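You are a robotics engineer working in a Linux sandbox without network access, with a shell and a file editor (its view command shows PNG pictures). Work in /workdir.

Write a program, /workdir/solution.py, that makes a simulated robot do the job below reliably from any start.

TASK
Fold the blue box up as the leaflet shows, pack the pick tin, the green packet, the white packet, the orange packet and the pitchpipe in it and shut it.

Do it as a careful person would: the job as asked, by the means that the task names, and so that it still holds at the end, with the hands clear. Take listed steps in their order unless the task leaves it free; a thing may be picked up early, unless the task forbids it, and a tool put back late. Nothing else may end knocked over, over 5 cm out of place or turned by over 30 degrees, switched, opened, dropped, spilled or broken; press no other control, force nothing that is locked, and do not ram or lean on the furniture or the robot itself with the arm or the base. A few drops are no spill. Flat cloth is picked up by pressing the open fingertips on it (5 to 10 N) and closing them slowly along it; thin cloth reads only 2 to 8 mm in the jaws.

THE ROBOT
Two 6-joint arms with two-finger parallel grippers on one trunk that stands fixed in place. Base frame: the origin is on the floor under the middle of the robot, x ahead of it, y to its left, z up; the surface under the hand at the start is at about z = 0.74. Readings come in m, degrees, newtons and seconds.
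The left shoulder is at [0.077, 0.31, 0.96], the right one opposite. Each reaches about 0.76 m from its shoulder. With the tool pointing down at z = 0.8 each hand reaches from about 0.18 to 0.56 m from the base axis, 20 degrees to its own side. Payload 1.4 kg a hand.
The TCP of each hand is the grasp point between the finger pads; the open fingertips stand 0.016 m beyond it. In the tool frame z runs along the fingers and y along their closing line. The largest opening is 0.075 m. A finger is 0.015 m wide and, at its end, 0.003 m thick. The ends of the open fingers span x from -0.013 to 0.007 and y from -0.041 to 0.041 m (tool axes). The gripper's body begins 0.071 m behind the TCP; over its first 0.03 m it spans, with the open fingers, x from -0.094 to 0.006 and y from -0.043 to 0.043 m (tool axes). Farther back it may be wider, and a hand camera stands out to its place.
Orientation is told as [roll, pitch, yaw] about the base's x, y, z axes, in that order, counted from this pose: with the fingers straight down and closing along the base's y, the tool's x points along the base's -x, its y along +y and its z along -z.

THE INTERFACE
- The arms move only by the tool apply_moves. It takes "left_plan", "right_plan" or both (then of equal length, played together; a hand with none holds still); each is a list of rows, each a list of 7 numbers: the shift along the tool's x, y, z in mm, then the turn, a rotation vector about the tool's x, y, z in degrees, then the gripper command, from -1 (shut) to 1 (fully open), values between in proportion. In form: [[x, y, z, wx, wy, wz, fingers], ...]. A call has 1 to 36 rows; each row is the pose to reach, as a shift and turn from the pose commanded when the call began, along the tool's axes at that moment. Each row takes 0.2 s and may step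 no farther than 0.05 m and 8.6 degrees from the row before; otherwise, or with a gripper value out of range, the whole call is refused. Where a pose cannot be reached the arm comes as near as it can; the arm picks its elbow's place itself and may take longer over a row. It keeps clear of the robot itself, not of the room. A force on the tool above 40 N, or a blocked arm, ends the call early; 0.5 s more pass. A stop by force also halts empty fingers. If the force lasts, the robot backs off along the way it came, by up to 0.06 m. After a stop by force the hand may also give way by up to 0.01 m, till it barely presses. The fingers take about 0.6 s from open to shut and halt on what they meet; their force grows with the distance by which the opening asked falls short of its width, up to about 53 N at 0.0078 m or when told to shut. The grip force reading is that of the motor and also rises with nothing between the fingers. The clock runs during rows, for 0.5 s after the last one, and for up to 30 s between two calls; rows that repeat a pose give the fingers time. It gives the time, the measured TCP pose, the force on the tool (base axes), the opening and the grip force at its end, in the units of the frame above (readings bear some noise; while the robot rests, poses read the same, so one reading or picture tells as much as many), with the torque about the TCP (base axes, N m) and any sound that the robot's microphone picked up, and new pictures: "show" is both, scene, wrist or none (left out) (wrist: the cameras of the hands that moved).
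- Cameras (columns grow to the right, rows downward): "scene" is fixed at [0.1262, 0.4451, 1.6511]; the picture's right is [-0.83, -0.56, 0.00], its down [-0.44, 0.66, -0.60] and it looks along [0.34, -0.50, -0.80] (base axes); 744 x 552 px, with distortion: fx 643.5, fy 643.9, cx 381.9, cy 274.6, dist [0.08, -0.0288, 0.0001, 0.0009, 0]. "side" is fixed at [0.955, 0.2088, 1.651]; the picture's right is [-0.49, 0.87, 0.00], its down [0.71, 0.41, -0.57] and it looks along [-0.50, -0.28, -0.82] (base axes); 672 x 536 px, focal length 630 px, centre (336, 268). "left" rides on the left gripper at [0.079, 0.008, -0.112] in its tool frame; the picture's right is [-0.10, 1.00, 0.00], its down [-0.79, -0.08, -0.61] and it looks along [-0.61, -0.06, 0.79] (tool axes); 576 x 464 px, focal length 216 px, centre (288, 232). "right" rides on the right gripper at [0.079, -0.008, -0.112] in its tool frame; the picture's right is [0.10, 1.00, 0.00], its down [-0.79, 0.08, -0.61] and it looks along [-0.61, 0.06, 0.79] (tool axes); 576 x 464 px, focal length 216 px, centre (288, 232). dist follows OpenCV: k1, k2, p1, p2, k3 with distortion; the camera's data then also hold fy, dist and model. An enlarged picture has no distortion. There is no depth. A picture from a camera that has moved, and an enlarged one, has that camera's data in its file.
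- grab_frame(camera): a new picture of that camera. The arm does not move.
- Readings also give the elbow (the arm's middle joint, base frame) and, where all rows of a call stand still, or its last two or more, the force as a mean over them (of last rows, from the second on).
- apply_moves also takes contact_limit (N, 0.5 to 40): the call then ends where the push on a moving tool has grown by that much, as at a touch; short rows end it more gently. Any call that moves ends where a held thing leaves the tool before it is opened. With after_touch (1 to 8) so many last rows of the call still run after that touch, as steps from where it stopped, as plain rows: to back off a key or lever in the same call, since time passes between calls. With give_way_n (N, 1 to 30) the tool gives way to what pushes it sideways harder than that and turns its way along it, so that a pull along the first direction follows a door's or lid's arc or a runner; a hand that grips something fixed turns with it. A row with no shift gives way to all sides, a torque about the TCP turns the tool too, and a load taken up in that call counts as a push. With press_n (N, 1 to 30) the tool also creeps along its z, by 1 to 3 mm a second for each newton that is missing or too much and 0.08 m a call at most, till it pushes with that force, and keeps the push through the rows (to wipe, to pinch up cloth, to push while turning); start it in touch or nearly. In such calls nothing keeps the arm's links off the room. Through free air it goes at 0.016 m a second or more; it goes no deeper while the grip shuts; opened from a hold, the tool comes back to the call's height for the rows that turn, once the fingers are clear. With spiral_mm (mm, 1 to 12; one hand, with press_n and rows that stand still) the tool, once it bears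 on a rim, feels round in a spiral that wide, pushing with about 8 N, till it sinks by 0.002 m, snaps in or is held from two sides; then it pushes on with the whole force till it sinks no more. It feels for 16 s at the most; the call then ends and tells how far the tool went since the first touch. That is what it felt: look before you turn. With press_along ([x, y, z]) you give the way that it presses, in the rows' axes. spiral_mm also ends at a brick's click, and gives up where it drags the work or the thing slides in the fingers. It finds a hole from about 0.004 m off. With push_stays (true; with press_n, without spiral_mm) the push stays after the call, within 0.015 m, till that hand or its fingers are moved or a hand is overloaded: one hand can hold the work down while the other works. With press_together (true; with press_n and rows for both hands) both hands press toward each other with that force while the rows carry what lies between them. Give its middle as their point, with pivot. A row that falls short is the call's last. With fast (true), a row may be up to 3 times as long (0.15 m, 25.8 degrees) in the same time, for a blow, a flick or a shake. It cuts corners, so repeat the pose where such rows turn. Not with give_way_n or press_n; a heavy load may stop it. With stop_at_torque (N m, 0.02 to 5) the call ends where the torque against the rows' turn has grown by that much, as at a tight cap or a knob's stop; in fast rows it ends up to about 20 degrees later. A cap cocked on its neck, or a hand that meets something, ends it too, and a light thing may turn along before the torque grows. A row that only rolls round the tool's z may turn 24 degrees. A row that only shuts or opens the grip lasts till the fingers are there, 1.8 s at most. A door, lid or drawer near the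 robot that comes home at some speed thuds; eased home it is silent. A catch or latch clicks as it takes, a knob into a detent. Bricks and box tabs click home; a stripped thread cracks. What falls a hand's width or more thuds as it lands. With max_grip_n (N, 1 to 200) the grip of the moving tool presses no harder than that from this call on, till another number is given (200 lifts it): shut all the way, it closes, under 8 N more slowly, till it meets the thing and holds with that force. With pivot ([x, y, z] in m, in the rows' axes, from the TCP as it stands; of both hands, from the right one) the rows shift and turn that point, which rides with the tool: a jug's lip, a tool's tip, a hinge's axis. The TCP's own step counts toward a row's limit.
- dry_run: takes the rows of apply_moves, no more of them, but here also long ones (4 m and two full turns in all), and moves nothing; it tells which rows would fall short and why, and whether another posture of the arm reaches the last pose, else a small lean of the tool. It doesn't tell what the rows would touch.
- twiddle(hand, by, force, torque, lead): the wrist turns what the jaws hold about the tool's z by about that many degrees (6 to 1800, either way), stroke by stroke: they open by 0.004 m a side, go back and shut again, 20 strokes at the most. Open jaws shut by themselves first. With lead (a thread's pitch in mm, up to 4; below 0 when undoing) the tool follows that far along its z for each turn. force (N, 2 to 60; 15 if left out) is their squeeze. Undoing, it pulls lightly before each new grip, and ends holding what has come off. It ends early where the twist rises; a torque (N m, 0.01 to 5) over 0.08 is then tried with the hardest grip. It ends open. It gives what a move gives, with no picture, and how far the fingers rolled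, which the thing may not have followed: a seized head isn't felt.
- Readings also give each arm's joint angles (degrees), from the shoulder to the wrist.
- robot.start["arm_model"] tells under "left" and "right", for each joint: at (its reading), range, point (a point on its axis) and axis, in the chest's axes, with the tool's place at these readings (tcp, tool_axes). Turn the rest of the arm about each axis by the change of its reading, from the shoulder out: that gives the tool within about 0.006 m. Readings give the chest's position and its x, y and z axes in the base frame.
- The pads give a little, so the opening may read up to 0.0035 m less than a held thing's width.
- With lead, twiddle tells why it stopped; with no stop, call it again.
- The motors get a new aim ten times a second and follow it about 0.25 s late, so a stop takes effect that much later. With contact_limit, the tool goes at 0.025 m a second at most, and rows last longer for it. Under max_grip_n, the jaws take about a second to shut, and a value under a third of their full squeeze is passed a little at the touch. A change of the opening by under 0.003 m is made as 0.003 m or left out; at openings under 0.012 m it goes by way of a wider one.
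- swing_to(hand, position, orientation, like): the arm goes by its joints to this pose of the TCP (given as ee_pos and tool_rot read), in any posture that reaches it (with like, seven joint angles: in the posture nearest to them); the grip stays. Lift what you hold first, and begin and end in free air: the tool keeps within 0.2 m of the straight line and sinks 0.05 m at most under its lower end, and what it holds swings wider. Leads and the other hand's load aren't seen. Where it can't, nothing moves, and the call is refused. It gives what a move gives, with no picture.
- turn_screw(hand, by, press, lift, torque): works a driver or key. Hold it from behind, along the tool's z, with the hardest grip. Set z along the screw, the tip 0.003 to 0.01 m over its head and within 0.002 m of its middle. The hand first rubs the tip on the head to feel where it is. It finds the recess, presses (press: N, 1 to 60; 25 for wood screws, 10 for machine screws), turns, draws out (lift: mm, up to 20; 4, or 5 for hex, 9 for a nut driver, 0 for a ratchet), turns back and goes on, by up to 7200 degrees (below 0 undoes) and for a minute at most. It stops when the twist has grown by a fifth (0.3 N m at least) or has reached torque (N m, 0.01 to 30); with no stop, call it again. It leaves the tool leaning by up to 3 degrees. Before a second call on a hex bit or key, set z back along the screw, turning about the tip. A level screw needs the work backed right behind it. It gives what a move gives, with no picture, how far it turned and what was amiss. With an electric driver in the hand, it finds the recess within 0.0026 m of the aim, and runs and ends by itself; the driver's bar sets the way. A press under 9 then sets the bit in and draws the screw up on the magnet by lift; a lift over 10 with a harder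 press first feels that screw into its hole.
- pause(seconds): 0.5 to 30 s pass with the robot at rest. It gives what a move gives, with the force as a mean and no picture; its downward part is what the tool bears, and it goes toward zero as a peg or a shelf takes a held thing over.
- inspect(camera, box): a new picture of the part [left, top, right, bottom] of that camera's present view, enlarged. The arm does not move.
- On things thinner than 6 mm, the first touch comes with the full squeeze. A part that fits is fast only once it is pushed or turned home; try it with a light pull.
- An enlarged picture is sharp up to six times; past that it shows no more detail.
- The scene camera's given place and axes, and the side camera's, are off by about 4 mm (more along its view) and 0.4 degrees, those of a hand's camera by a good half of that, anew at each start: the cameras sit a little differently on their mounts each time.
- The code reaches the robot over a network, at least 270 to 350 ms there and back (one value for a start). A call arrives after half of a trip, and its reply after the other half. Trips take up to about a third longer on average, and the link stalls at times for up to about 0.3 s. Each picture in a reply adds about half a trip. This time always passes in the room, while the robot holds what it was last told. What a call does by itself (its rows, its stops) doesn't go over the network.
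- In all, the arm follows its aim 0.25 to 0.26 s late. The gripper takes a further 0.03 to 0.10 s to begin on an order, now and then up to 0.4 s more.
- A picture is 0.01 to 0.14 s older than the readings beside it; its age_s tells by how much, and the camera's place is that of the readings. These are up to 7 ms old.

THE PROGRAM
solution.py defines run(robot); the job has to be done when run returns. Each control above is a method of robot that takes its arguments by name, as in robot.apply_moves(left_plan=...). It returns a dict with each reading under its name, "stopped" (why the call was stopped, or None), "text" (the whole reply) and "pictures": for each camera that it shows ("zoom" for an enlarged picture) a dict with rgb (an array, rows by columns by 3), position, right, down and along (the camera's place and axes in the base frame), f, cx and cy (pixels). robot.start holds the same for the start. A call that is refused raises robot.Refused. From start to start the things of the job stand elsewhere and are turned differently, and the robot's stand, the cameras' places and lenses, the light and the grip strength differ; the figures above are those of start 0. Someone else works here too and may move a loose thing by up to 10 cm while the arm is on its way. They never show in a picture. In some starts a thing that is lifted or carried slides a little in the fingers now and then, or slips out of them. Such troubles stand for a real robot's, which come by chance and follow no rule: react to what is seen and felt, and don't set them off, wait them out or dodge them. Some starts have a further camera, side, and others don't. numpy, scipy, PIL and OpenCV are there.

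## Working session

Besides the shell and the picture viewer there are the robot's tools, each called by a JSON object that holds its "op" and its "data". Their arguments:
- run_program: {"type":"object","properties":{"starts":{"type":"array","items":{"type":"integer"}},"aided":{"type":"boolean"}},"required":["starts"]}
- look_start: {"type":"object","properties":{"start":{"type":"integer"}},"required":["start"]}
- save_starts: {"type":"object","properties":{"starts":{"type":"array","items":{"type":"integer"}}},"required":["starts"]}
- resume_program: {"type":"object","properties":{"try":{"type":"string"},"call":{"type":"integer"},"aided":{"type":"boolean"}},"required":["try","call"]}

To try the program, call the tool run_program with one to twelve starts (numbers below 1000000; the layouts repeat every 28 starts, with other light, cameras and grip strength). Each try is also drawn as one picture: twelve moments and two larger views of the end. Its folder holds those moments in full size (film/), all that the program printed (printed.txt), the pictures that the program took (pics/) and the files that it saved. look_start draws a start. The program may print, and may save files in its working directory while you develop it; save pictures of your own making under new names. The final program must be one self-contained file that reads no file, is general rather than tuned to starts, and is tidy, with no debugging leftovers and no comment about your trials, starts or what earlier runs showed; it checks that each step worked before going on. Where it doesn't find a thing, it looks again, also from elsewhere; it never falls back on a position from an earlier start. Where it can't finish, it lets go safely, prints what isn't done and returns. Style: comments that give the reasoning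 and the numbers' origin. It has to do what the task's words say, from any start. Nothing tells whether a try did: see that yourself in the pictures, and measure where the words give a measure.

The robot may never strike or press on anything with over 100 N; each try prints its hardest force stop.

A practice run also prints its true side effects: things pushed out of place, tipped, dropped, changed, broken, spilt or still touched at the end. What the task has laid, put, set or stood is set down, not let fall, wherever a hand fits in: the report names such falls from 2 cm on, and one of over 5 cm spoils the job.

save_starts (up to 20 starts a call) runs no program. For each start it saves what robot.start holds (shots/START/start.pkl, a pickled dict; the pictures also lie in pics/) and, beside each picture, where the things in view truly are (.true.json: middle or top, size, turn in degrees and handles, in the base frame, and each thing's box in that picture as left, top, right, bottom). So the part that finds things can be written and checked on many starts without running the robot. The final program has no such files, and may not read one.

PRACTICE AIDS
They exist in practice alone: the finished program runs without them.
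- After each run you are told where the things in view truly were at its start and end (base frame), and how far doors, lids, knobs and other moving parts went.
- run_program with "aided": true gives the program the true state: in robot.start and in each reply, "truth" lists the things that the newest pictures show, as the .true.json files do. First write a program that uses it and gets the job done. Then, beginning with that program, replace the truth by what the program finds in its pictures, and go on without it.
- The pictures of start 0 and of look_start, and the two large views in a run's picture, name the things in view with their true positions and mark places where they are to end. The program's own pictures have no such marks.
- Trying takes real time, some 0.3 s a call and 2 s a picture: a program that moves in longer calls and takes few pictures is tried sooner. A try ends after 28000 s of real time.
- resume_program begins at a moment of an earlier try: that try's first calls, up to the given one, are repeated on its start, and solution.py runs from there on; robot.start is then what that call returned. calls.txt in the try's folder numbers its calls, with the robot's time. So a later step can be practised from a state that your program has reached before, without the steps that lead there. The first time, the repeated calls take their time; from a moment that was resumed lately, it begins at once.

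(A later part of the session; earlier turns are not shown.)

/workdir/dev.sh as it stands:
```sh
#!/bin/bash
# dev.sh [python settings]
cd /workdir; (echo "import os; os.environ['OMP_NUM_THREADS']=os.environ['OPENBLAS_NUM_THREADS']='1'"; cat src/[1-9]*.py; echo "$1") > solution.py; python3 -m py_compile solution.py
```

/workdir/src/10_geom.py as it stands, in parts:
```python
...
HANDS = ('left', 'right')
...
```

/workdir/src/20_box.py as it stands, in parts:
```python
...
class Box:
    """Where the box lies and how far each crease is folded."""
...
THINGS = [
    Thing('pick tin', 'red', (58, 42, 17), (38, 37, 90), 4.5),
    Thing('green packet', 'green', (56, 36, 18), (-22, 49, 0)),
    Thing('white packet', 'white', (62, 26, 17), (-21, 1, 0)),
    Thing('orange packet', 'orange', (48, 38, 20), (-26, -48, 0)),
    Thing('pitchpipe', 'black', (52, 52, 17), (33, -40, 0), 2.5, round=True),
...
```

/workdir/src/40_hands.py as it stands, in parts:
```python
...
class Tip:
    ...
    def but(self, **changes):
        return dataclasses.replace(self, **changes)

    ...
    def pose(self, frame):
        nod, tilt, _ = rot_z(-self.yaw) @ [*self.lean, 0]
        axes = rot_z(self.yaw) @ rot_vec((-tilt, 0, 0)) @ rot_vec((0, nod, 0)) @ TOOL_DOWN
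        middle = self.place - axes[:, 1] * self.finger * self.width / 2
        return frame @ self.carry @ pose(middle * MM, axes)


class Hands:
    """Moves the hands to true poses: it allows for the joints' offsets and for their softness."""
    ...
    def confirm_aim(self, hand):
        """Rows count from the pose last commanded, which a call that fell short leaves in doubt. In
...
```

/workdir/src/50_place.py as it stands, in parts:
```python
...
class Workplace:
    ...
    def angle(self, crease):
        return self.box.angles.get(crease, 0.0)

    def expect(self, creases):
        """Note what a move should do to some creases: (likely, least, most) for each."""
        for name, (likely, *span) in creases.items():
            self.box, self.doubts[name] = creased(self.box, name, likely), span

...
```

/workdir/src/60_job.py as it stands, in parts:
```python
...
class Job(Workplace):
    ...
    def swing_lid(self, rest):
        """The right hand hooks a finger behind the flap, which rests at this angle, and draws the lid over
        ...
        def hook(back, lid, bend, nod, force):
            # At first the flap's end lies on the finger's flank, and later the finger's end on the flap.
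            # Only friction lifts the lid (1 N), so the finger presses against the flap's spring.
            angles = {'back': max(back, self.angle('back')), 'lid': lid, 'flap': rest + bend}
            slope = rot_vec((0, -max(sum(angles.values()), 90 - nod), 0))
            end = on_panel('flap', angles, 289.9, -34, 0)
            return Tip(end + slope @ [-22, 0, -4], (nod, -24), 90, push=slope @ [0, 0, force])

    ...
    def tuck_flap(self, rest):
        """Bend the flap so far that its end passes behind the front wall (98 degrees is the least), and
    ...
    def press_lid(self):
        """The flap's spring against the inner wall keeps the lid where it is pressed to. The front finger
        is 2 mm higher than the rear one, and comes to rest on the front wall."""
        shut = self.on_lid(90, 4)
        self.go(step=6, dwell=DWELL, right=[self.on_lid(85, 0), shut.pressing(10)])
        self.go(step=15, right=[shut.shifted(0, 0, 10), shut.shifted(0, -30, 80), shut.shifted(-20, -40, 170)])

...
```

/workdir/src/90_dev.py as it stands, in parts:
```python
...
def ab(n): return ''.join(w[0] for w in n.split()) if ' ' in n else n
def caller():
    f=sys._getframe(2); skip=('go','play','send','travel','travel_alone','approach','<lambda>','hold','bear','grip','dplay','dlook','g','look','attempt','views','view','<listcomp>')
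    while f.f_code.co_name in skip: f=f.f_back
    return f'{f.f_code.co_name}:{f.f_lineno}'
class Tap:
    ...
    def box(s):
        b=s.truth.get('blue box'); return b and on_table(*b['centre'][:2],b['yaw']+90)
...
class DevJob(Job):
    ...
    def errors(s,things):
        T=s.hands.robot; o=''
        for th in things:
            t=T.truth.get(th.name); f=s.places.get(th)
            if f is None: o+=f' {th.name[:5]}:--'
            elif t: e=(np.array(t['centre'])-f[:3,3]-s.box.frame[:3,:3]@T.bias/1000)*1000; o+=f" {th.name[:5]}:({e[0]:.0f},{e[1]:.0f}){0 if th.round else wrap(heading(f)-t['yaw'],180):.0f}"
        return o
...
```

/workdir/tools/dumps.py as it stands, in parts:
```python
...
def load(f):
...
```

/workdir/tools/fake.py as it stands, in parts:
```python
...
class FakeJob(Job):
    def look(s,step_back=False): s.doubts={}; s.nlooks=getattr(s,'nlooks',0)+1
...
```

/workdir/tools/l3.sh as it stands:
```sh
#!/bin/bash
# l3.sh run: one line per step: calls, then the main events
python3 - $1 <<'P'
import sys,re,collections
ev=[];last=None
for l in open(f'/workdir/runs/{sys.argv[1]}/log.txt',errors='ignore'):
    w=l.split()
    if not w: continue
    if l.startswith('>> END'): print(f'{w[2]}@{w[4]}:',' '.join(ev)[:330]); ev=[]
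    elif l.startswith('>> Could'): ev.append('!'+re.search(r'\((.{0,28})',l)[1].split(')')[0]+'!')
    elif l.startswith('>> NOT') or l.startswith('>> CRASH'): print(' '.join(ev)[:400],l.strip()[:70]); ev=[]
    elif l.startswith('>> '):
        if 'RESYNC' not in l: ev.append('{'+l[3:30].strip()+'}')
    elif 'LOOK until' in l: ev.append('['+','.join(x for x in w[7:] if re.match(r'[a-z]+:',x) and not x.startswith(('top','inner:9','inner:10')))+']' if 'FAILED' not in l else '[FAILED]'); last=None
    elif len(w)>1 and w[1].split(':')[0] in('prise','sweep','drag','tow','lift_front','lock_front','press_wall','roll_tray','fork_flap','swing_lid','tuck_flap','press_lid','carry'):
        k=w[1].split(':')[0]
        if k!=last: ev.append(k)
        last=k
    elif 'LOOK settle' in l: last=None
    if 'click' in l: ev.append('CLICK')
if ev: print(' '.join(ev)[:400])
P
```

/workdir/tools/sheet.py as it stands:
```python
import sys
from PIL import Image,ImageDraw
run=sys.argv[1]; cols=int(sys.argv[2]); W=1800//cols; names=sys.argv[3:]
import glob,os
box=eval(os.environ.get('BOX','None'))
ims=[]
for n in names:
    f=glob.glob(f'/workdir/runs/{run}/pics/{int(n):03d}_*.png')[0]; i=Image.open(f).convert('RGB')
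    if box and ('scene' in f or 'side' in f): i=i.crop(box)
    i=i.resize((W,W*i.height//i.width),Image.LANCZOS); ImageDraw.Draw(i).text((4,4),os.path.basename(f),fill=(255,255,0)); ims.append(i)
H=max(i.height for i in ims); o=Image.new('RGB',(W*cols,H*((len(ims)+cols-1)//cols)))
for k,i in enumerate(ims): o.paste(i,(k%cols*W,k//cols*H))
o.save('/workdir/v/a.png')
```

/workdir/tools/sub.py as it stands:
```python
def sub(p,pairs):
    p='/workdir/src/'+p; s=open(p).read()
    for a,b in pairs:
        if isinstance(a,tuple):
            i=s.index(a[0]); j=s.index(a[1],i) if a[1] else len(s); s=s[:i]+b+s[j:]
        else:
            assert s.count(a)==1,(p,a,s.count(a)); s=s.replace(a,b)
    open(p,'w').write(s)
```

{"op": "run_program", "data": {"starts": [511], "aided": true}}

```text
start 511: the program ran to its end; ended at 996 s after 543 calls; force stops 0; side effects: none; picture: runs/110_start511/film.png
truly, at the start (base frame, m): blue box middle [0.404, -0.213, 0.741], turned -75.0 degrees; pick tin middle [0.314, -0.007, 0.748], turned -144.0 degrees; blue box inside top [0.406, -0.213, 0.743], turned -75.0 degrees; green packet middle [0.399, -0.02, 0.749], turned -178.0 degrees; white packet middle [0.511, 0.041, 0.748], turned -38.0 degrees; orange packet middle [0.371, -0.473, 0.75], turned -128.0 degrees; pitchpipe middle [0.546, -0.389, 0.748], turned -28.0 degrees; hand brush middle [0.405, 0.285, 0.889], turned -88.0 degrees; blue box right front ear middle [0.339, -0.345, 0.741], turned to -0.0 degrees (shut 90.0, open 0.0); sponge middle [0.402, 0.575, 0.866]; blue box right side middle [0.433, -0.32, 0.741], turned to 0.0 degrees (shut 90.0, open 0.0); blue box wall top middle [0.286, -0.245, 0.741], turned to -0.0 degrees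 (shut 90.0, open 0.0); blue box front wall middle [0.312, -0.238, 0.741], turned to -0.0 degrees (shut 90.0, open 0.0); blue box inner wall middle [0.261, -0.252, 0.741], turned to -0.0 degrees (shut 90.0, open 0.0); sanding block middle [0.485, 0.575, 0.865], turned -84.0 degrees; maple blank middle [0.574, 0.47, 0.862], turned -90.0 degrees
truly, at the end (base frame, m): blue box inside top [0.341, -0.134, 0.743], turned -94.0 degrees; blue box right lid wing middle [0.337, -0.215, 0.771], turned to 92.0 degrees (shut 90.0, open 0.0); blue box right side middle [0.332, -0.22, 0.765], turned to 89.5 degrees (shut 90.0, open 0.0); sponge middle [0.402, 0.575, 0.866]; blue box wall top middle [0.271, -0.128, 0.788], turned to 92.7 degrees (shut 90.0, open 0.0); blue box lid middle [0.346, -0.134, 0.789], turned to 92.5 degrees (shut 90.0, open 0.0); blue box lid flap middle [0.279, -0.129, 0.77], turned to 87.1 degrees (shut 90.0, open 0.0); blue box inner wall middle [0.275, -0.129, 0.765], turned to 86.4 degrees (shut 90.0, open 0.0); blue box front wall middle [0.267, -0.128, 0.765], turned to 89.4 degrees (shut 90.0, open 0.0); blue box back wall middle [0.412, -0.139, 0.765], turned to 87.4 degrees (shut 90.0, open 0.0); sanding block middle [0.485, 0.575, 0.865], turned -84.0 degrees; blue box left lid wing middle [0.349, -0.054, 0.771], turned to 98.0 degrees (shut 90.0, open 0.0); blue box left side middle [0.346, -0.047, 0.765], turned to 89.5 degrees (shut 90.0, open 0.0); hand brush middle [0.405, 0.285, 0.889], turned -88.0 degrees
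truly, parts that move: blue box right front ear turns from 90 (shut) to 0 (open) degrees: -0 at the start, -46.2 to 155.2 on the way, 89.6 at the end; blue box right side turns from 90 (shut) to 0 (open) degrees: 0 at the start, 0 to 151.3 on the way, 89.5 at the end; blue box wall top turns from 90 (shut) to 0 (open) degrees: -0 at the start, -0 to 96.3 on the way, 92.7 at the end; blue box front wall turns from 90 (shut) to 0 (open) degrees: -0 at the start, -0 to 90.5 on the way, 89.4 at the end; blue box inner wall turns from 90 (shut) to 0 (open) degrees: -0 at the start, -0 to 110.8 on the way, 86.4 at the end; blue box right back ear turns from 90 (shut) to 0 (open) degrees: 0 at the start, -46.1 to 157.1 on the way, 89.4 at the end; blue box left front ear turns from 90 (shut) to 0 (open) degrees: -0 at the start, -37.8 to 156.6 on the way, 89.6 at the end; blue box left side turns from 90 (shut) to 0 (open) degrees: 0 at the start, -0.1 to 149.3 on the way, 89.5 at the end
done
```

```bash
cd /workdir && tools/l3.sh 110_start511 | tail -3 | cut -c1-300; sed -n '/END pack/,$p' runs/110_start511/log.txt | cut -c1-200; ls runs/110_start511/state*; cat runs/109_start511/pics/560_right.json; sed -n 14,45p src/30_vision.py
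```

```text
pack@509: carry [lbe:96(93),rbe:89(89)] carry [lbe:92(93),rbe:90(89)] carry [lbe:93(93),rbe:88(89)] [lbe:92(93),rbe:89(89)] carry [lbe:94(93),rbe:90(89)] carry [lbe:92(93),rbe:89(89)] carry [lbe:92(93),rbe:88(89)] carry [lbe:91(93),rbe:87(89)] carry [lbe:91(93),rbe:87(89)]
shut@542: swing_lid tuck_flap press_lid [back:87(87),lid:92(92),flap:69(88)]
withdraw@543: 
>> END pack call 509 t=911 real=1095 cpu=72
510 swing_lid:2149 box(-1,-1,1)-0/0 
511 swing_lid:2149 l(-69,55,81)w0F(0,-1,2) r(281,-34,97)w0F(6,1,0) box(-1,-1,1)-0/0 
515 LOOK swing_lid:2149 4p 0.4s 907/842 e(-1,-1)-0.3 s(-6,2)-1 inner:93(86)
516 swing_lid:2150 l(-67,52,54)w0F(-3,2,7) r(286,-34,51)w0F(-1,1,3) box(-1,-1,1)-0/0 
517 swing_lid:2153 l(-68,53,52)w0F(-1,1,6) box(-4,-1,1)-0/0 flap:71 lid:50 
518 swing_lid:2154 l(-77,124,76)w0F(2,-2,-2) box(-4,-0,1)-0/0 
519 swing_lid:2155 l(-77,125,76)w0F(1,-2,-1) r(-57,-33,115)w0F(0,0,3) box(-4,-0,1)-0/0 lid:57 
523 LOOK swing_lid:2156 4p 2.8s 618/513 e(-0,-1)-0.5 s(-10,3)-0 inner:94(86) back:92(9) lid:57(57) flap:45(71)
524 tuck_flap:2186 l(98,7,74)w55F(2,-1,1) r(-52,-34,116)w0F(0,-1,2) box(-0,-1,1)-1/0 flap:68 back:90 
525 tuck_flap:2187 l(94,-24,35)w55F(-7,6,1) box(-0,-1,1)-1/0 
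526 tuck_flap:2189 l(83,-21,12)w54F(-1,4,20) r(-52,-34,116)w0F(0,0,1) box(-1,-2,1)-1/0 flap:60 lid:61 
527 bend:2178 r(-59,-25,112)w29F(0,-3,0) box(-1,-2,1)-1/0 
528 bend:2179 l(83,-21,12)w54F(-2,4,20) r(-35,-24,96)w29F(-2,0,0) box(0,-3,1)1/0 flap:115 lid:63 
532 LOOK bend:2182 4p 0.9s 299/247 e(0,-1)-0.2 s(-10,1)1 inner:93(86) lid:61(63) flap:124(115)
533 tuck_flap:2192 l(85,-21,16)w54F(-2,5,21) r(-36,-20,75)w29F(-1,0,4) box(0,-1,1)-0/0 flap:128 lid:70 
534 tuck_flap:2193 l(85,-21,16)w54F(-1,5,20) r(-50,-18,60)w32F(1,-1,-1) box(-1,-0,1)-0/0 flap:95 lid:82 
535 tuck_flap:2195 l(100,129,89)w52F(7,-4,-1) box(-1,-0,1)-0/0 
536 tuck_flap:2197 l(100,129,89)w52F(4,-3,-1) r(-52,-18,63)w32F(-3,-1,1) box(-1,-0,1)-0/0 flap:94 lid:84 
537 press_lid:2203 l(100,129,89)w52F(4,-2,-1) r(-58,-23,49)w32F(-2,0,1) box(-1,-0,1)-0/0 flap:88 lid:92 
538 press_lid:2204 l(100,129,89)w52F(3,-2,-1) box(-1,-0,1)-0/0 back:87 
542 LOOK until:1194 4p 2.7s 431/413 e(-0,-2)-0.2 s(-11,2)1 inner:94(86) back:87(87) lid:92(92) flap:69(88)
>> END shut call 542 t=983 real=1201 cpu=79
543 withdraw:2207 box(-0,-2,1)-0/0 
>> END withdraw call 543 t=996 real=1208 cpu=79
runs/110_start511/state_125_202.60.pkl
runs/110_start511/state_184_339.60.pkl
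runs/110_start511/state_248_455.50.pkl
runs/110_start511/state_272_507.80.pkl
runs/110_start511/state_286_545.00.pkl
runs/110_start511/state_304_581.60.pkl
runs/110_start511/state_347_665.80.pkl
runs/110_start511/state_35_61.00.pkl
runs/110_start511/state_509_911.30.pkl
runs/110_start511/state_542_983.30.pkl
runs/110_start511/state_543_995.80.pkl
{"position": [0.263, -0.2677, 0.9147], "right": [-0.801, -0.0463, -0.5968], "down": [-0.5185, 0.5517, 0.6532], "along": [0.299, 0.8327, -0.466], "f": 215.6, "cx": 288.0, "cy": 232.0, "age_s": 0.045}class View:
    """A picture with its camera. `pose` has the picture's right, down and along as its axes."""

    def __init__(self, picture, camera):
        self.camera = camera
        axes = np.array([picture['right'], picture['down'], picture['along']]).T
        self.pose = pose(picture['position'], Rotation.from_matrix(axes).as_matrix())
        self.seat, self.joints = self.pose, None  # for a hand's camera: on the tool, and the arm's
        self.focal = np.array([picture['f'], picture.get('fy', picture['f'])])
        # The given centre counts from the picture's corner, array indices from a pixel's middle.
        self.centre = np.array([picture['cx'], picture['cy']]) - 0.5
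        self.dist = np.array(picture.get('dist', np.zeros(5)), float)

        smooth = cv2.GaussianBlur(np.asarray(picture['rgb'], np.float32), (0, 0), 0.7)
        logs = np.log(smooth + 4)
        hue, light = logs[..., [0, 2]] - logs[..., [1]], logs[..., 1]
        woody = np.all(np.abs(hue - WOOD) < (0.13, 0.14), -1) & (light > 3.5)
        enough = woody.mean() > 0.01
        hue -= np.median(hue[woody], 0) if enough else WOOD
        wood = np.median(light[woody]) if enough else 4.9
        light = light - wood
        # In parts of the wood's brightness: the card has 0.3 to 0.45 in the light, 0.15 in shade.
        self.blueness = (smooth[..., 2] - smooth[..., 0]) / math.exp(wood)
        self.label = np.uint8(np.argmin([((hue - h) ** 2).sum(-1) for h in np.float32(list(HUES.values()))], 0))
        grey = self.label == COLOURS.index('grey')
        self.label[grey & (light > -0.25)] = COLOURS.index('white')
        self.label[grey & (light < -0.35)] = COLOURS.index('black')
        self.label[(self.label == COLOURS.index('planks')) & (light > -0.4)] = COLOURS.index('pink')
        # The arms are grey, black and white; thin grey lines are only blue and wood blurred.
        square = np.ones((5, 5), np.uint8)
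        self.hidden = cv2.dilate(cv2.morphologyEx(np.uint8(grey) * 255, cv2.MORPH_OPEN, square), square)
```

```bash
cd /workdir && grep -h "LOOK bend" runs/10[0-8]_*/log.txt runs/09*/log.txt | sed 's/.*flap:/flap:/' | awk '{print $1}' | tr '\n' ' '; echo; grep -l "lay_lid_back" runs/*/log.txt | tr '\n' ' '; cat > exp/x45.py <<'E'

def run(robot):
    global LOG,MODEL
    LOG=open('log.txt','w'); T=Tap(robot); S=pickle.load(open('/workdir/runs/110_start511/state_509_911.30.pkl','rb'))
    T.start.update({k:v for k,v in S['model'].items() if k not in T.start}); T.start.setdefault('pictures',{})
    MODEL={k:T.start[k] for k in('arm_model','chest position','chest axes')}
    J=T.job=DevJob(T); H=J.hands
    J.eyes.errors,J.eyes.covariance,J.eyes.fixed=S['errors'],S['cov'],S['fixed']; H.offset={h:J.eyes.errors[h,'joints'] for h in HANDS}; J.table,J.station=S['table'],S['station']
    J.parked['right']=J.parked['right'].but(place=S['parked']); T.bias=S['bias']; T.n=560; J.packed=set(THINGS)
    say=lambda *a:(LOG.write('>> '+' '.join(map(str,a))+'\n'),LOG.flush()); globals()['print']=say
    J.box=Box(*S['box'])
    for h in HANDS: H.aim[h]=H.aim[h]@pose((0.1,0,0)); H.confirm_aim(h)
    T.grab_frame(camera='side')
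    J.box=Box(T.box()@pose(-T.bias/1000),{**J.box.angles,'back':8,'lid':5}); J.doubts={'back':(0,60),'lid':(0,60)}
    J.look()
    send=Hands.send
    def fine(s,rows,grip):
        if not caller().startswith(('swing_lid','fine','lay_lid')) or not FINE or len(rows)>1: return send(s,rows,grip)
        n=len(next(iter(rows.values())))
        for k in range(0,n,4):
            send(s,{h:r[k:k+4] for h,r in rows.items()},grip)
            if 'right' in rows: T.grab_frame(camera='side'); T.grab_frame(camera='right'); LOG.write(f"    {[(ab(k),round(T.seen.get(k,0))) for k in ('back','lid','flap','left wing','right wing')]}\n")
    Hands.send=fine
    try: BODY(J)
    except Trouble as e: say('NOT DONE',e)
    sys.stdout.write('end\n')
FINE=True
def BODY(J): J.swing_lid(np.clip(J.angle('flap'),52,68))
E
./dev.sh "$(cat exp/x45.py)"
```

```text
flap:123(118) flap:125(115) flap:122(116) flap:126(114) flap:124(114) flap:123(118) flap:124(118) flap:122(117) flap:123(116) flap:120(117) flap:126(118) flap:125(118) flap:124(121) flap:121(113) flap:121(116) flap:124(116) flap:127(119) flap:119(113) flap:115(111) flap:121(110) flap:125(116) flap:123(117) flap:118(113) flap:118(115) flap:125(119) flap:119(112) flap:124(116) flap:123(118) flap:118(111) flap:125(120) flap:119(113) flap:122(118) flap:118(112) flap:126(119) flap:123(117) flap:122(114) flap:121(116) flap:118(115) flap:122(117) flap:122(118) 
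runs/095_start68/log.txt runs/097_start97/log.txt runs/097_start98/log.txt 
```

{"op": "resume_program", "data": {"try": "109_start511", "call": 560, "aided": true}}

```text
start 511: the program ran to its end; ended at 1070 s after 47 calls; force stops 0; side effects: none; picture: runs/111_start511/film.png
truly, at the start (base frame, m): blue box middle [0.404, -0.213, 0.741], turned -75.0 degrees; pick tin middle [0.314, -0.007, 0.748], turned -144.0 degrees; blue box inside top [0.406, -0.213, 0.743], turned -75.0 degrees; green packet middle [0.399, -0.02, 0.749], turned -178.0 degrees; white packet middle [0.511, 0.041, 0.748], turned -38.0 degrees; orange packet middle [0.371, -0.473, 0.75], turned -128.0 degrees; pitchpipe middle [0.546, -0.389, 0.748], turned -28.0 degrees; hand brush middle [0.405, 0.285, 0.889], turned -88.0 degrees; blue box right front ear middle [0.339, -0.345, 0.741], turned to -0.0 degrees (shut 90.0, open 0.0); sponge middle [0.402, 0.575, 0.866]; blue box right side middle [0.433, -0.32, 0.741], turned to 0.0 degrees (shut 90.0, open 0.0); blue box wall top middle [0.286, -0.245, 0.741], turned to -0.0 degrees (shut 90.0, open 0.0); blue box front wall middle [0.312, -0.238, 0.741], turned to -0.0 degrees (shut 90.0, open 0.0); blue box inner wall middle [0.261, -0.252, 0.741], turned to -0.0 degrees (shut 90.0, open 0.0); sanding block middle [0.485, 0.575, 0.865], turned -84.0 degrees; maple blank middle [0.574, 0.47, 0.862], turned -90.0 degrees
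truly, at the end (base frame, m): blue box middle [0.35, -0.137, 0.741], turned -92.0 degrees; pick tin middle [0.387, -0.108, 0.751], turned -91.0 degrees; blue box inside top [0.352, -0.137, 0.743], turned -92.0 degrees; green packet middle [0.337, -0.256, 0.749], turned -179.0 degrees; white packet middle [0.327, -0.133, 0.751], turned -2.0 degrees; orange packet middle [0.322, -0.181, 0.753], turned 178.0 degrees; pitchpipe middle [0.384, -0.177, 0.751], turned -29.0 degrees; blue box wall top middle [0.281, -0.134, 0.789], turned to 90.1 degrees (shut 90.0, open 0.0); blue box left front ear middle [0.284, -0.077, 0.765], turned to 89.6 degrees (shut 90.0, open 0.0); blue box right front ear middle [0.279, -0.191, 0.765], turned to 89.6 degrees (shut 90.0, open 0.0); blue box inner wall middle [0.285, -0.134, 0.765], turned to 89.0 degrees (shut 90.0, open 0.0); blue box front wall middle [0.278, -0.134, 0.765], turned to 89.4 degrees (shut 90.0, open 0.0); blue box left side middle [0.353, -0.05, 0.765], turned to 89.2 degrees (shut 90.0, open 0.0); blue box right side middle [0.347, -0.223, 0.765], turned to 90.1 degrees (shut 90.0, open 0.0); blue box right back ear middle [0.416, -0.2, 0.765], turned to 89.5 degrees (shut 90.0, open 0.0); blue box left back ear middle [0.421, -0.079, 0.765], turned to 89.3 degrees (shut 90.0, open 0.0)
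truly, parts that move: blue box right front ear turns from 90 (shut) to 0 (open) degrees: -0 at the start, -47.6 to 155.1 on the way, 89.6 at the end; blue box right side turns from 90 (shut) to 0 (open) degrees: 0 at the start, 0 to 151.7 on the way, 90.1 at the end; blue box wall top turns from 90 (shut) to 0 (open) degrees: -0 at the start, -0 to 95.1 on the way, 90.1 at the end; blue box front wall turns from 90 (shut) to 0 (open) degrees: -0 at the start, -0 to 90.6 on the way, 89.4 at the end; blue box inner wall turns from 90 (shut) to 0 (open) degrees: -0 at the start, -0 to 109.2 on the way, 89 at the end; blue box right back ear turns from 90 (shut) to 0 (open) degrees: 0 at the start, -47.5 to 158.1 on the way, 89.5 at the end; blue box left front ear turns from 90 (shut) to 0 (open) degrees: -0 at the start, -35.6 to 156.3 on the way, 89.6 at the end; blue box left side turns from 90 (shut) to 0 (open) degrees: 0 at the start, -0.1 to 148.7 on the way, 89.2 at the end
end
```

```bash
cd /workdir; cat runs/111_start511/log.txt | cut -c1-200; ls runs/111_start511/pics | grep png | tr '\n' ' '
```

```text
>> 561 RESYNC left confirm_aim:1055
>> 562 RESYNC right confirm_aim:1055
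567 LOOK run:2359 4p 1.9s 851/767 e(-0,-1)-0.4 s(1,-1)3 back:5(5) lid:11(10) lbe:90(0) rs:91(0) rfe:88(0) rbe:90(0)
568 fine:2362 l(-68,56,81)w0F(0,0,3) r(282,-35,87)w0F(1,0,2) box(-0,-1,1)-0/0 lbe:89 
572 LOOK swing_lid:2149 4p 0.5s 813/751 e(-0,-1)-0.4 s(1,-1)3 top:97(90) rs:91(0) rfe:88(0) rbe:91(0)
573 fine:2362 l(-67,52,54)w0F(-1,0,9) r(286,-35,39)w0F(-1,0,2) box(-0,-1,1)-0/0 
574 fine:2365 l(-66,52,54)w0F(-1,1,10) r(258,-33,45)w0F(7,0,-1) box(-0,-2,1)-0/0 flap:102 lid:15 
    [('back', 5), ('lid', 15), ('flap', 102), ('lw', 98), ('rw', 91)]
577 fine:2365 l(-66,52,54)w0F(-1,0,9) r(230,-33,90)w0F(8,0,0) box(-0,-2,1)-0/0 flap:94 lid:21 
    [('back', 5), ('lid', 21), ('flap', 94), ('lw', 98), ('rw', 91)]
580 fine:2365 l(-66,52,54)w0F(-1,2,9) box(-0,-2,1)-0/0 flap:77 lid:26 
    [('back', 5), ('lid', 26), ('flap', 77), ('lw', 98), ('rw', 91)]
583 fine:2365 l(-66,52,54)w0F(0,0,9) box(-0,-2,1)-0/0 flap:71 lid:32 
    [('back', 5), ('lid', 32), ('flap', 71), ('lw', 98), ('rw', 91)]
586 fine:2365 l(-66,52,54)w0F(0,1,8) box(-0,-2,1)-0/0 lid:36 
    [('back', 5), ('lid', 36), ('flap', 71), ('lw', 98), ('rw', 91)]
589 fine:2365 l(-66,52,54)w0F(-1,1,9) box(-0,-2,1)-0/0 flap:74 lid:43 
    [('back', 5), ('lid', 43), ('flap', 74), ('lw', 98), ('rw', 91)]
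592 fine:2365 l(-66,52,54)w0F(-1,1,9) box(-0,-2,1)-0/0 rs:90 rbe:90 back:11 
    [('back', 11), ('lid', 43), ('flap', 74), ('lw', 98), ('rw', 91)]
595 fine:2365 r(-50,-35,124)w0F(1,-1,2) box(-0,-2,1)-0/0 
    [('back', 11), ('lid', 43), ('flap', 74), ('lw', 98), ('rw', 91)]
598 fine:2365 l(-72,66,59)w0F(2,-3,-1) box(-1,-1,1)-0/0 
599 fine:2365 l(-76,113,73)w0F(1,-4,-3) box(-1,-1,1)-0/0 
600 fine:2365 l(-77,124,76)w0F(1,-2,-3) box(-1,-1,1)-0/0 
601 fine:2365 r(-58,-34,111)w0F(2,1,0) box(-1,-1,1)-0/0 
    [('back', 11), ('lid', 43), ('flap', 74), ('lw', 98), ('rw', 91)]
607 LOOK swing_lid:2156 4p 19.6s 944/872 e(-0,-2)-0.3 s(0,-0)3 top:97(90) back:11(11) lid:16(43) flap:69(74)
>> NOT DONE the lid has not come along
613_right.png 616_side.png 617_side.png 618_scene.png 619_left.png 620_right.png 622_side.png 623_scene.png 624_left.png 625_right.png 628_side.png 629_right.png 631_side.png 632_right.png 634_side.png 635_right.png 637_side.png 638_right.png 640_side.png 641_right.png 643_side.png 644_right.png 646_side.png 647_right.png 649_side.png 650_right.png 655_side.png 656_right.png 657_side.png 658_scene.png 659_left.png 660_right.png 
```

```bash
cd /workdir && python3 tools/sheet.py 111_start511 4 625 629 632 635 638 641 644 647 628 631 634 637 640 643 646 649
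```

```text
(no output)
```

View /workdir/v/a.png

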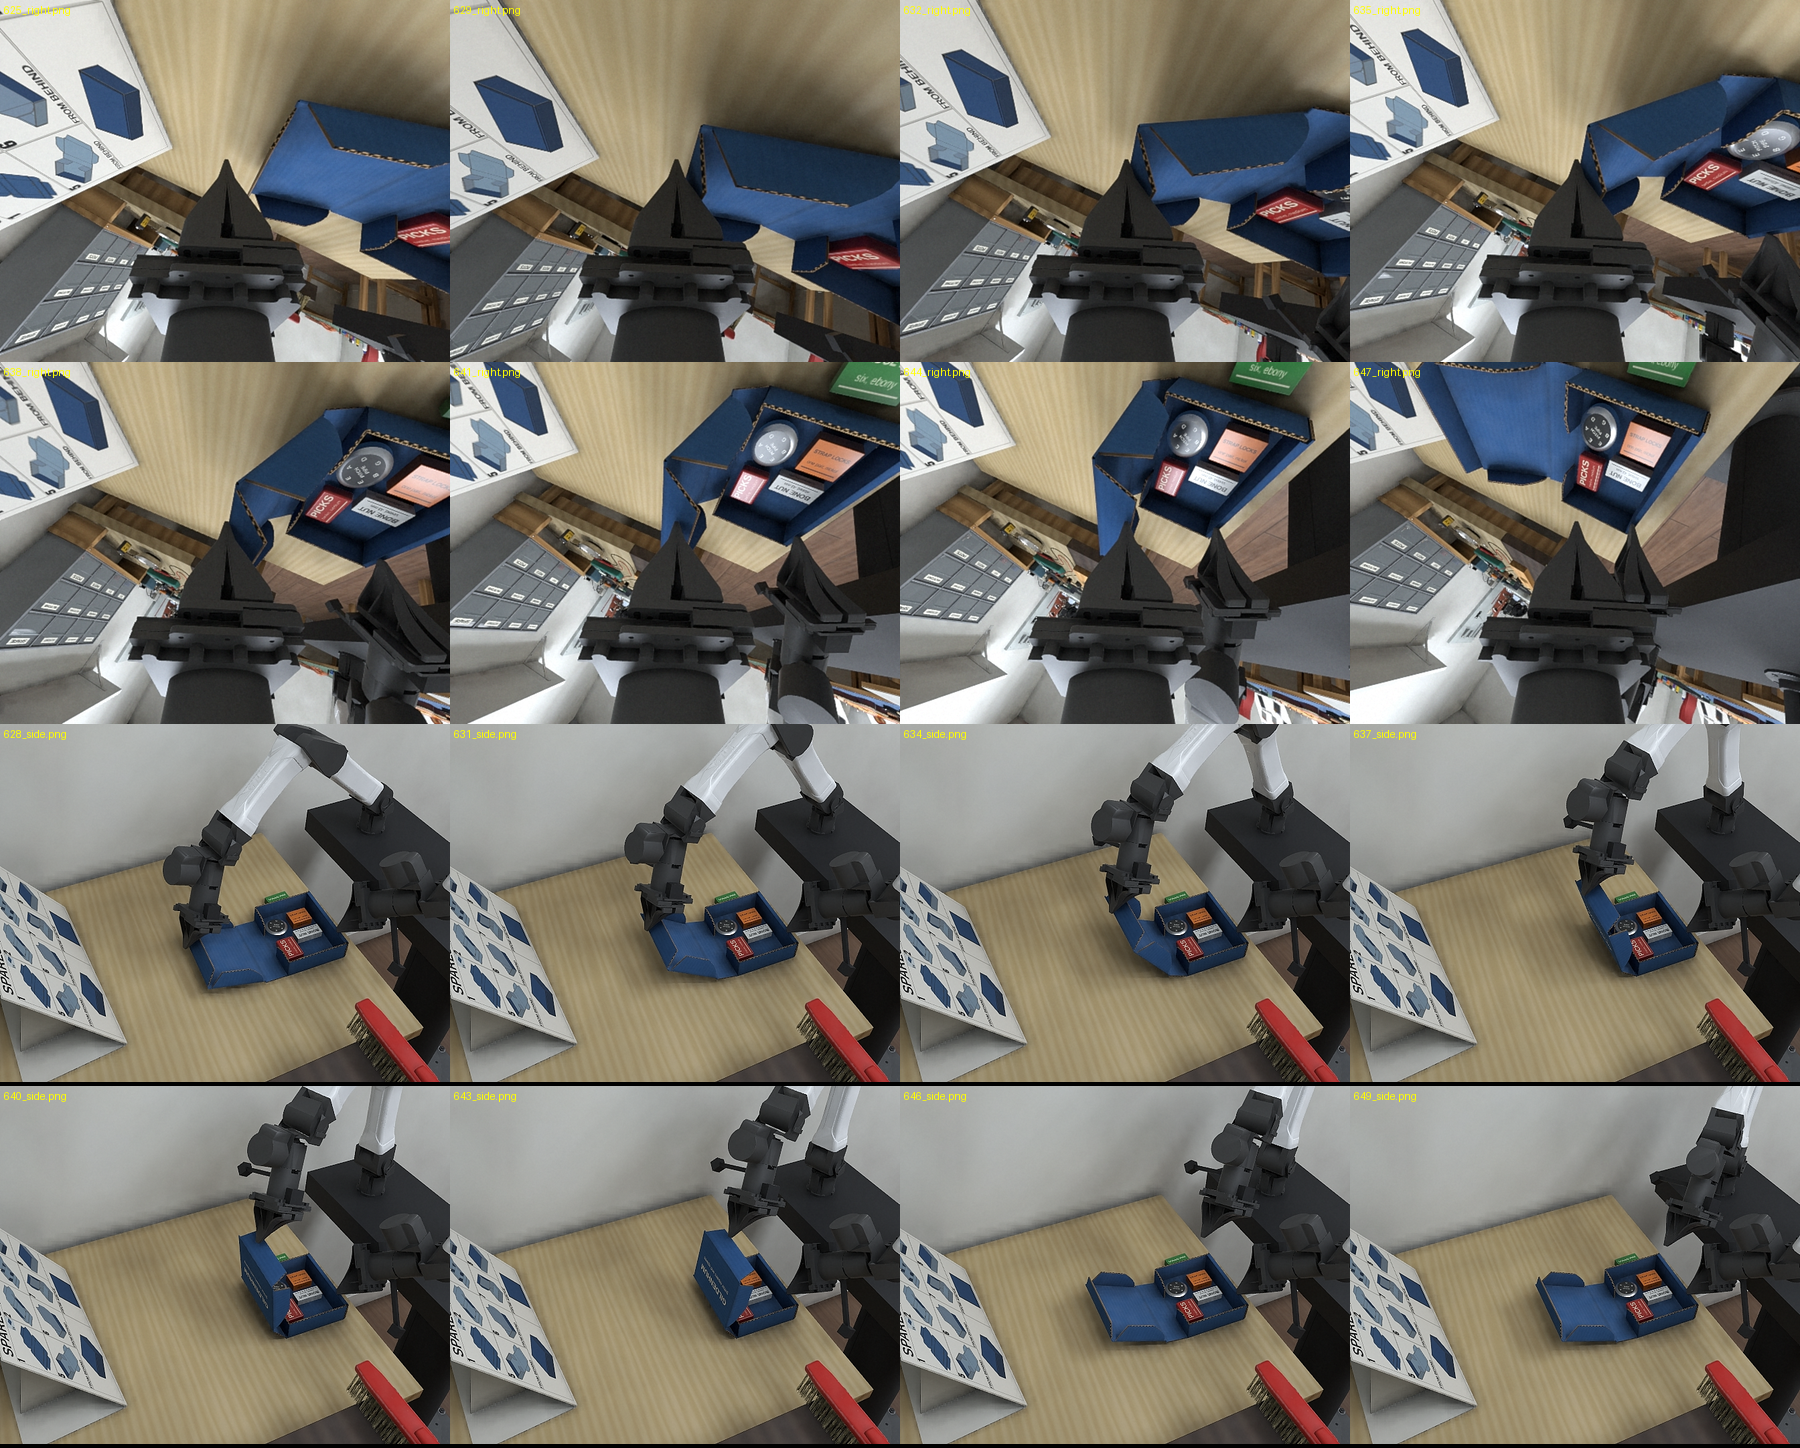

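```bash
cd /workdir && for r in 097_start97 097_start98; do grep -A22 -m1 "lay_lid_back" runs/$r/log.txt | grep -E "LOOK|>>" | cut -c1-170; done; python3 - <<'E'
import sys
sys.path.insert(0,'tools')
from sub import sub
sub('60_job.py',[("""            angles = {'back': max(back, self.angle('back')), 'lid': lid, 'flap': rest + bend}
""","""            if self.angle('lid') > 5:  # once broken, this crease gives 0.6 degrees for each of the back one
                lid = max(lid, min(self.angle('lid') + 0.6 * back, 58))
            angles = {'back': max(back, self.angle('back')), 'lid': lid, 'flap': rest + bend}
""")])
E
cat > /tmp/x.py <<'E'
FINE=True
def BODY(J):
    rest=np.clip(J.angle('flap'),52,68); J.swing_lid(rest); J.tuck_flap(rest); J.press_lid(); J.expect({'back': (88, 0, 95), 'flap': (88, 30, 115), 'lid': (92, 0, 95)}); J.look()
E
./dev.sh "$(cat exp/x45.py /tmp/x.py)"
```

```text
495 LOOK lay_lid_back:2008 3p 0.3s 764/687 e(-5,1)-0.6 s(-9,-2)2 inner:96(87) back:39(10) lfe:98(91) rfe:97(90)
502 LOOK lay_lid_back:2014 3p 1.1s 750/662 e(-6,1)-1.3 s(-10,-2)2 inner:97(87) back:5(-0) lid:9(8) rfe:97(90)
506 LOOK swing_lid:2047 3p 0.3s 651/590 e(-6,1)-1.3 s(-9,-2)2 inner:96(87) rfe:97(90)
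513 LOOK swing_lid:2054 3p 11.1s 658/589 e(-6,1)-1.4 s(-12,-0)2 inner:96(87) back:9(-0) lid:12(8) flap:62(63) lfe:97(91) rfe:97(90)
>> Could not shut the lid (the lid has not come along); looking again.
519 LOOK until:1174 3p 9.2s 706/631 e(-6,1)-1.5 s(-11,-1)2 front:84(90) inner:96(87) back:9(-0) lid:12(8) lfe:98(91) rfe:97(90)
523 LOOK swing_lid:2047 3p 0.2s 678/627 e(-6,1)-1.6 s(-12,-1)3 inner:96(87) back:9(-0) lfe:98(91) rfe:97(90)
423 LOOK lay_lid_back:2008 3p 0.3s 769/658 e(-1,0)1.3 s(-6,6)1 back:39(12)
430 LOOK lay_lid_back:2014 3p 1.3s 740/664 e(-1,-1)0.9 s(-7,6)1 back:5(-0) lid:10(9)
434 LOOK swing_lid:2047 3p 0.3s 662/605 e(-1,-0)0.8 s(-7,6)1
441 LOOK swing_lid:2054 3p 12.6s 665/574 e(0,-0)1.2 s(-10,7)1 back:9(-0) lid:16(9) flap:62(64)
>> Could not shut the lid (the lid has not come along); looking again.
447 LOOK until:1174 3p 1.8s 737/657 e(-0,0)1.3 s(-9,6)1 back:9(-0) lid:16(9)
451 LOOK swing_lid:2047 3p 0.3s 676/627 e(0,1)1.0 s(-10,6)1 back:10(-0)
```

{"op": "resume_program", "data": {"try": "109_start511", "call": 560, "aided": true}}

```text
start 511: the program ran to its end; ended at 1070 s after 47 calls; force stops 0; side effects: none; picture: runs/112_start511/film.png
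truly, at the start (base frame, m): blue box middle [0.404, -0.213, 0.741], turned -75.0 degrees; pick tin middle [0.314, -0.007, 0.748], turned -144.0 degrees; blue box inside top [0.406, -0.213, 0.743], turned -75.0 degrees; green packet middle [0.399, -0.02, 0.749], turned -178.0 degrees; white packet middle [0.511, 0.041, 0.748], turned -38.0 degrees; orange packet middle [0.371, -0.473, 0.75], turned -128.0 degrees; pitchpipe middle [0.546, -0.389, 0.748], turned -28.0 degrees; hand brush middle [0.405, 0.285, 0.889], turned -88.0 degrees; blue box right front ear middle [0.339, -0.345, 0.741], turned to -0.0 degrees (shut 90.0, open 0.0); sponge middle [0.402, 0.575, 0.866]; blue box right side middle [0.433, -0.32, 0.741], turned to 0.0 degrees (shut 90.0, open 0.0); blue box wall top middle [0.286, -0.245, 0.741], turned to -0.0 degrees (shut 90.0, open 0.0); blue box front wall middle [0.312, -0.238, 0.741], turned to -0.0 degrees (shut 90.0, open 0.0); blue box inner wall middle [0.261, -0.252, 0.741], turned to -0.0 degrees (shut 90.0, open 0.0); sanding block middle [0.485, 0.575, 0.865], turned -84.0 degrees; maple blank middle [0.574, 0.47, 0.862], turned -90.0 degrees
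truly, at the end (base frame, m): blue box middle [0.351, -0.137, 0.741], turned -92.0 degrees; pick tin middle [0.387, -0.109, 0.751], turned -91.0 degrees; blue box inside top [0.352, -0.137, 0.743], turned -92.0 degrees; green packet middle [0.337, -0.256, 0.749], turned -179.0 degrees; white packet middle [0.328, -0.133, 0.751], turned -2.0 degrees; orange packet middle [0.322, -0.182, 0.753], turned 178.0 degrees; pitchpipe middle [0.385, -0.177, 0.751], turned -29.0 degrees; blue box wall top middle [0.282, -0.135, 0.789], turned to 90.1 degrees (shut 90.0, open 0.0); blue box left front ear middle [0.285, -0.077, 0.765], turned to 89.6 degrees (shut 90.0, open 0.0); blue box right front ear middle [0.28, -0.192, 0.765], turned to 89.6 degrees (shut 90.0, open 0.0); blue box inner wall middle [0.286, -0.135, 0.765], turned to 89.0 degrees (shut 90.0, open 0.0); blue box front wall middle [0.279, -0.134, 0.765], turned to 89.4 degrees (shut 90.0, open 0.0); blue box left side middle [0.354, -0.051, 0.765], turned to 89.2 degrees (shut 90.0, open 0.0); blue box right side middle [0.347, -0.224, 0.765], turned to 90.1 degrees (shut 90.0, open 0.0); blue box right back ear middle [0.417, -0.2, 0.765], turned to 89.5 degrees (shut 90.0, open 0.0); blue box left back ear middle [0.421, -0.08, 0.765], turned to 89.5 degrees (shut 90.0, open 0.0)
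truly, parts that move: blue box right front ear turns from 90 (shut) to 0 (open) degrees: -0 at the start, -0 to 89.6 on the way, 89.6 at the end; blue box right side turns from 90 (shut) to 0 (open) degrees: 0 at the start, 0 to 90.1 on the way, 90.1 at the end; blue box wall top turns from 90 (shut) to 0 (open) degrees: -0 at the start, -0 to 90.1 on the way, 90.1 at the end; blue box front wall turns from 90 (shut) to 0 (open) degrees: -0 at the start, -0 to 89.4 on the way, 89.4 at the end; blue box inner wall turns from 90 (shut) to 0 (open) degrees: -0 at the start, -0 to 89 on the way, 89 at the end; blue box left front ear turns from 90 (shut) to 0 (open) degrees: 89.6 at the start, 89.6 to 89.6 on the way, 89.6 at the end; blue box right lid wing turns from 90 (shut) to 0 (open) degrees: 91.2 at the start, 91.1 to 91.2 on the way, 91.1 at the end; blue box lid turns from 90 (shut) to 0 (open) degrees: 9.9 at the start, 9.9 to 56.2 on the way, 55.9 at the end
end
```

```bash
cd /workdir; cat runs/112_start511/log.txt | cut -c1-200; ls runs/112_start511/pics | grep png | tr '\n' ' '
```

```text
>> 561 RESYNC left confirm_aim:1055
>> 562 RESYNC right confirm_aim:1055
567 LOOK run:2361 4p 1.8s 851/768 e(-0,-1)-0.4 s(1,-1)3 back:5(0) lid:10(10) lbe:90(0) rs:91(0) rfe:88(0) rbe:90(0)
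568 fine:2364 l(-68,55,80)w0F(1,-2,-2) r(270,-35,112)w0F(-6,0,-1) box(-0,-1,1)-0/0 lbe:89 
572 LOOK swing_lid:2151 4p 0.4s 873/804 e(-0,-1)-0.4 s(1,-1)3 rs:91(0) rfe:88(0) rbe:90(0)
573 fine:2364 l(-67,52,54)w0F(0,-1,8) r(273,-35,63)w0F(-3,-1,2) box(-0,-1,1)-0/0 
574 fine:2367 l(-67,52,54)w0F(0,0,8) r(245,-33,67)w0F(5,-1,0) box(-0,-1,1)-0/0 flap:95 lid:15 
    [('back', 0), ('lid', 15), ('flap', 95), ('lw', 98), ('rw', 91)]
577 fine:2367 l(-67,52,54)w0F(0,1,8) r(215,-33,109)w0F(5,0,1) box(-0,-1,1)-0/0 flap:88 lid:24 
    [('back', 0), ('lid', 24), ('flap', 88), ('lw', 98), ('rw', 91)]
580 fine:2367 l(-67,52,54)w0F(0,1,9) box(-0,-1,1)-0/0 flap:84 lid:32 
    [('back', 0), ('lid', 32), ('flap', 84), ('lw', 98), ('rw', 91)]
583 fine:2367 l(-67,52,54)w0F(0,0,8) box(-0,-1,1)-0/0 flap:82 lid:42 
    [('back', 0), ('lid', 42), ('flap', 82), ('lw', 98), ('rw', 91)]
586 fine:2367 l(-67,52,54)w0F(-1,1,7) box(-0,-1,1)-0/0 flap:79 lid:49 
    [('back', 0), ('lid', 49), ('flap', 79), ('lw', 98), ('rw', 91)]
589 fine:2367 l(-67,52,54)w0F(1,2,8) box(-0,-1,1)-0/0 lid:56 
    [('back', 0), ('lid', 56), ('flap', 79), ('lw', 98), ('rw', 91)]
592 fine:2367 l(-67,52,54)w0F(0,0,7) box(-0,-1,1)-0/0 rs:90 rbe:90 back:10 
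    [('back', 10), ('lid', 56), ('flap', 79), ('lw', 98), ('rw', 91)]
595 fine:2367 r(-56,-34,112)w0F(0,-1,2) box(-0,-1,1)-0/0 
    [('back', 10), ('lid', 56), ('flap', 79), ('lw', 98), ('rw', 91)]
598 fine:2367 l(-72,65,59)w0F(1,-2,-2) box(-0,-1,1)-0/0 
599 fine:2367 l(-76,112,73)w0F(0,-3,-3) box(-0,-1,1)-0/0 
600 fine:2367 l(-78,125,75)w0F(0,-2,-2) box(-0,-1,1)-0/0 
601 fine:2367 r(-58,-35,111)w0F(2,0,0) box(-0,-1,1)-0/0 
    [('back', 10), ('lid', 56), ('flap', 79), ('lw', 98), ('rw', 91)]
607 LOOK swing_lid:2158 4p 18.8s 930/861 e(-0,-2)-0.2 s(1,-0)3 top:97(90) back:10(10) lid:19(56) flap:69(79)
>> NOT DONE the lid has not come along
614_right.png 617_side.png 618_side.png 619_scene.png 620_left.png 621_right.png 623_side.png 624_scene.png 625_left.png 626_right.png 629_side.png 630_right.png 632_side.png 633_right.png 635_side.png 636_right.png 638_side.png 639_right.png 641_side.png 642_right.png 644_side.png 645_right.png 647_side.png 648_right.png 650_side.png 651_right.png 656_side.png 657_right.png 658_side.png 659_scene.png 660_left.png 661_right.png 
```

```bash
cd /workdir && python3 tools/sheet.py 112_start511 4 633 636 639 642 645 648 641 644
```

```text
(no output)
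```

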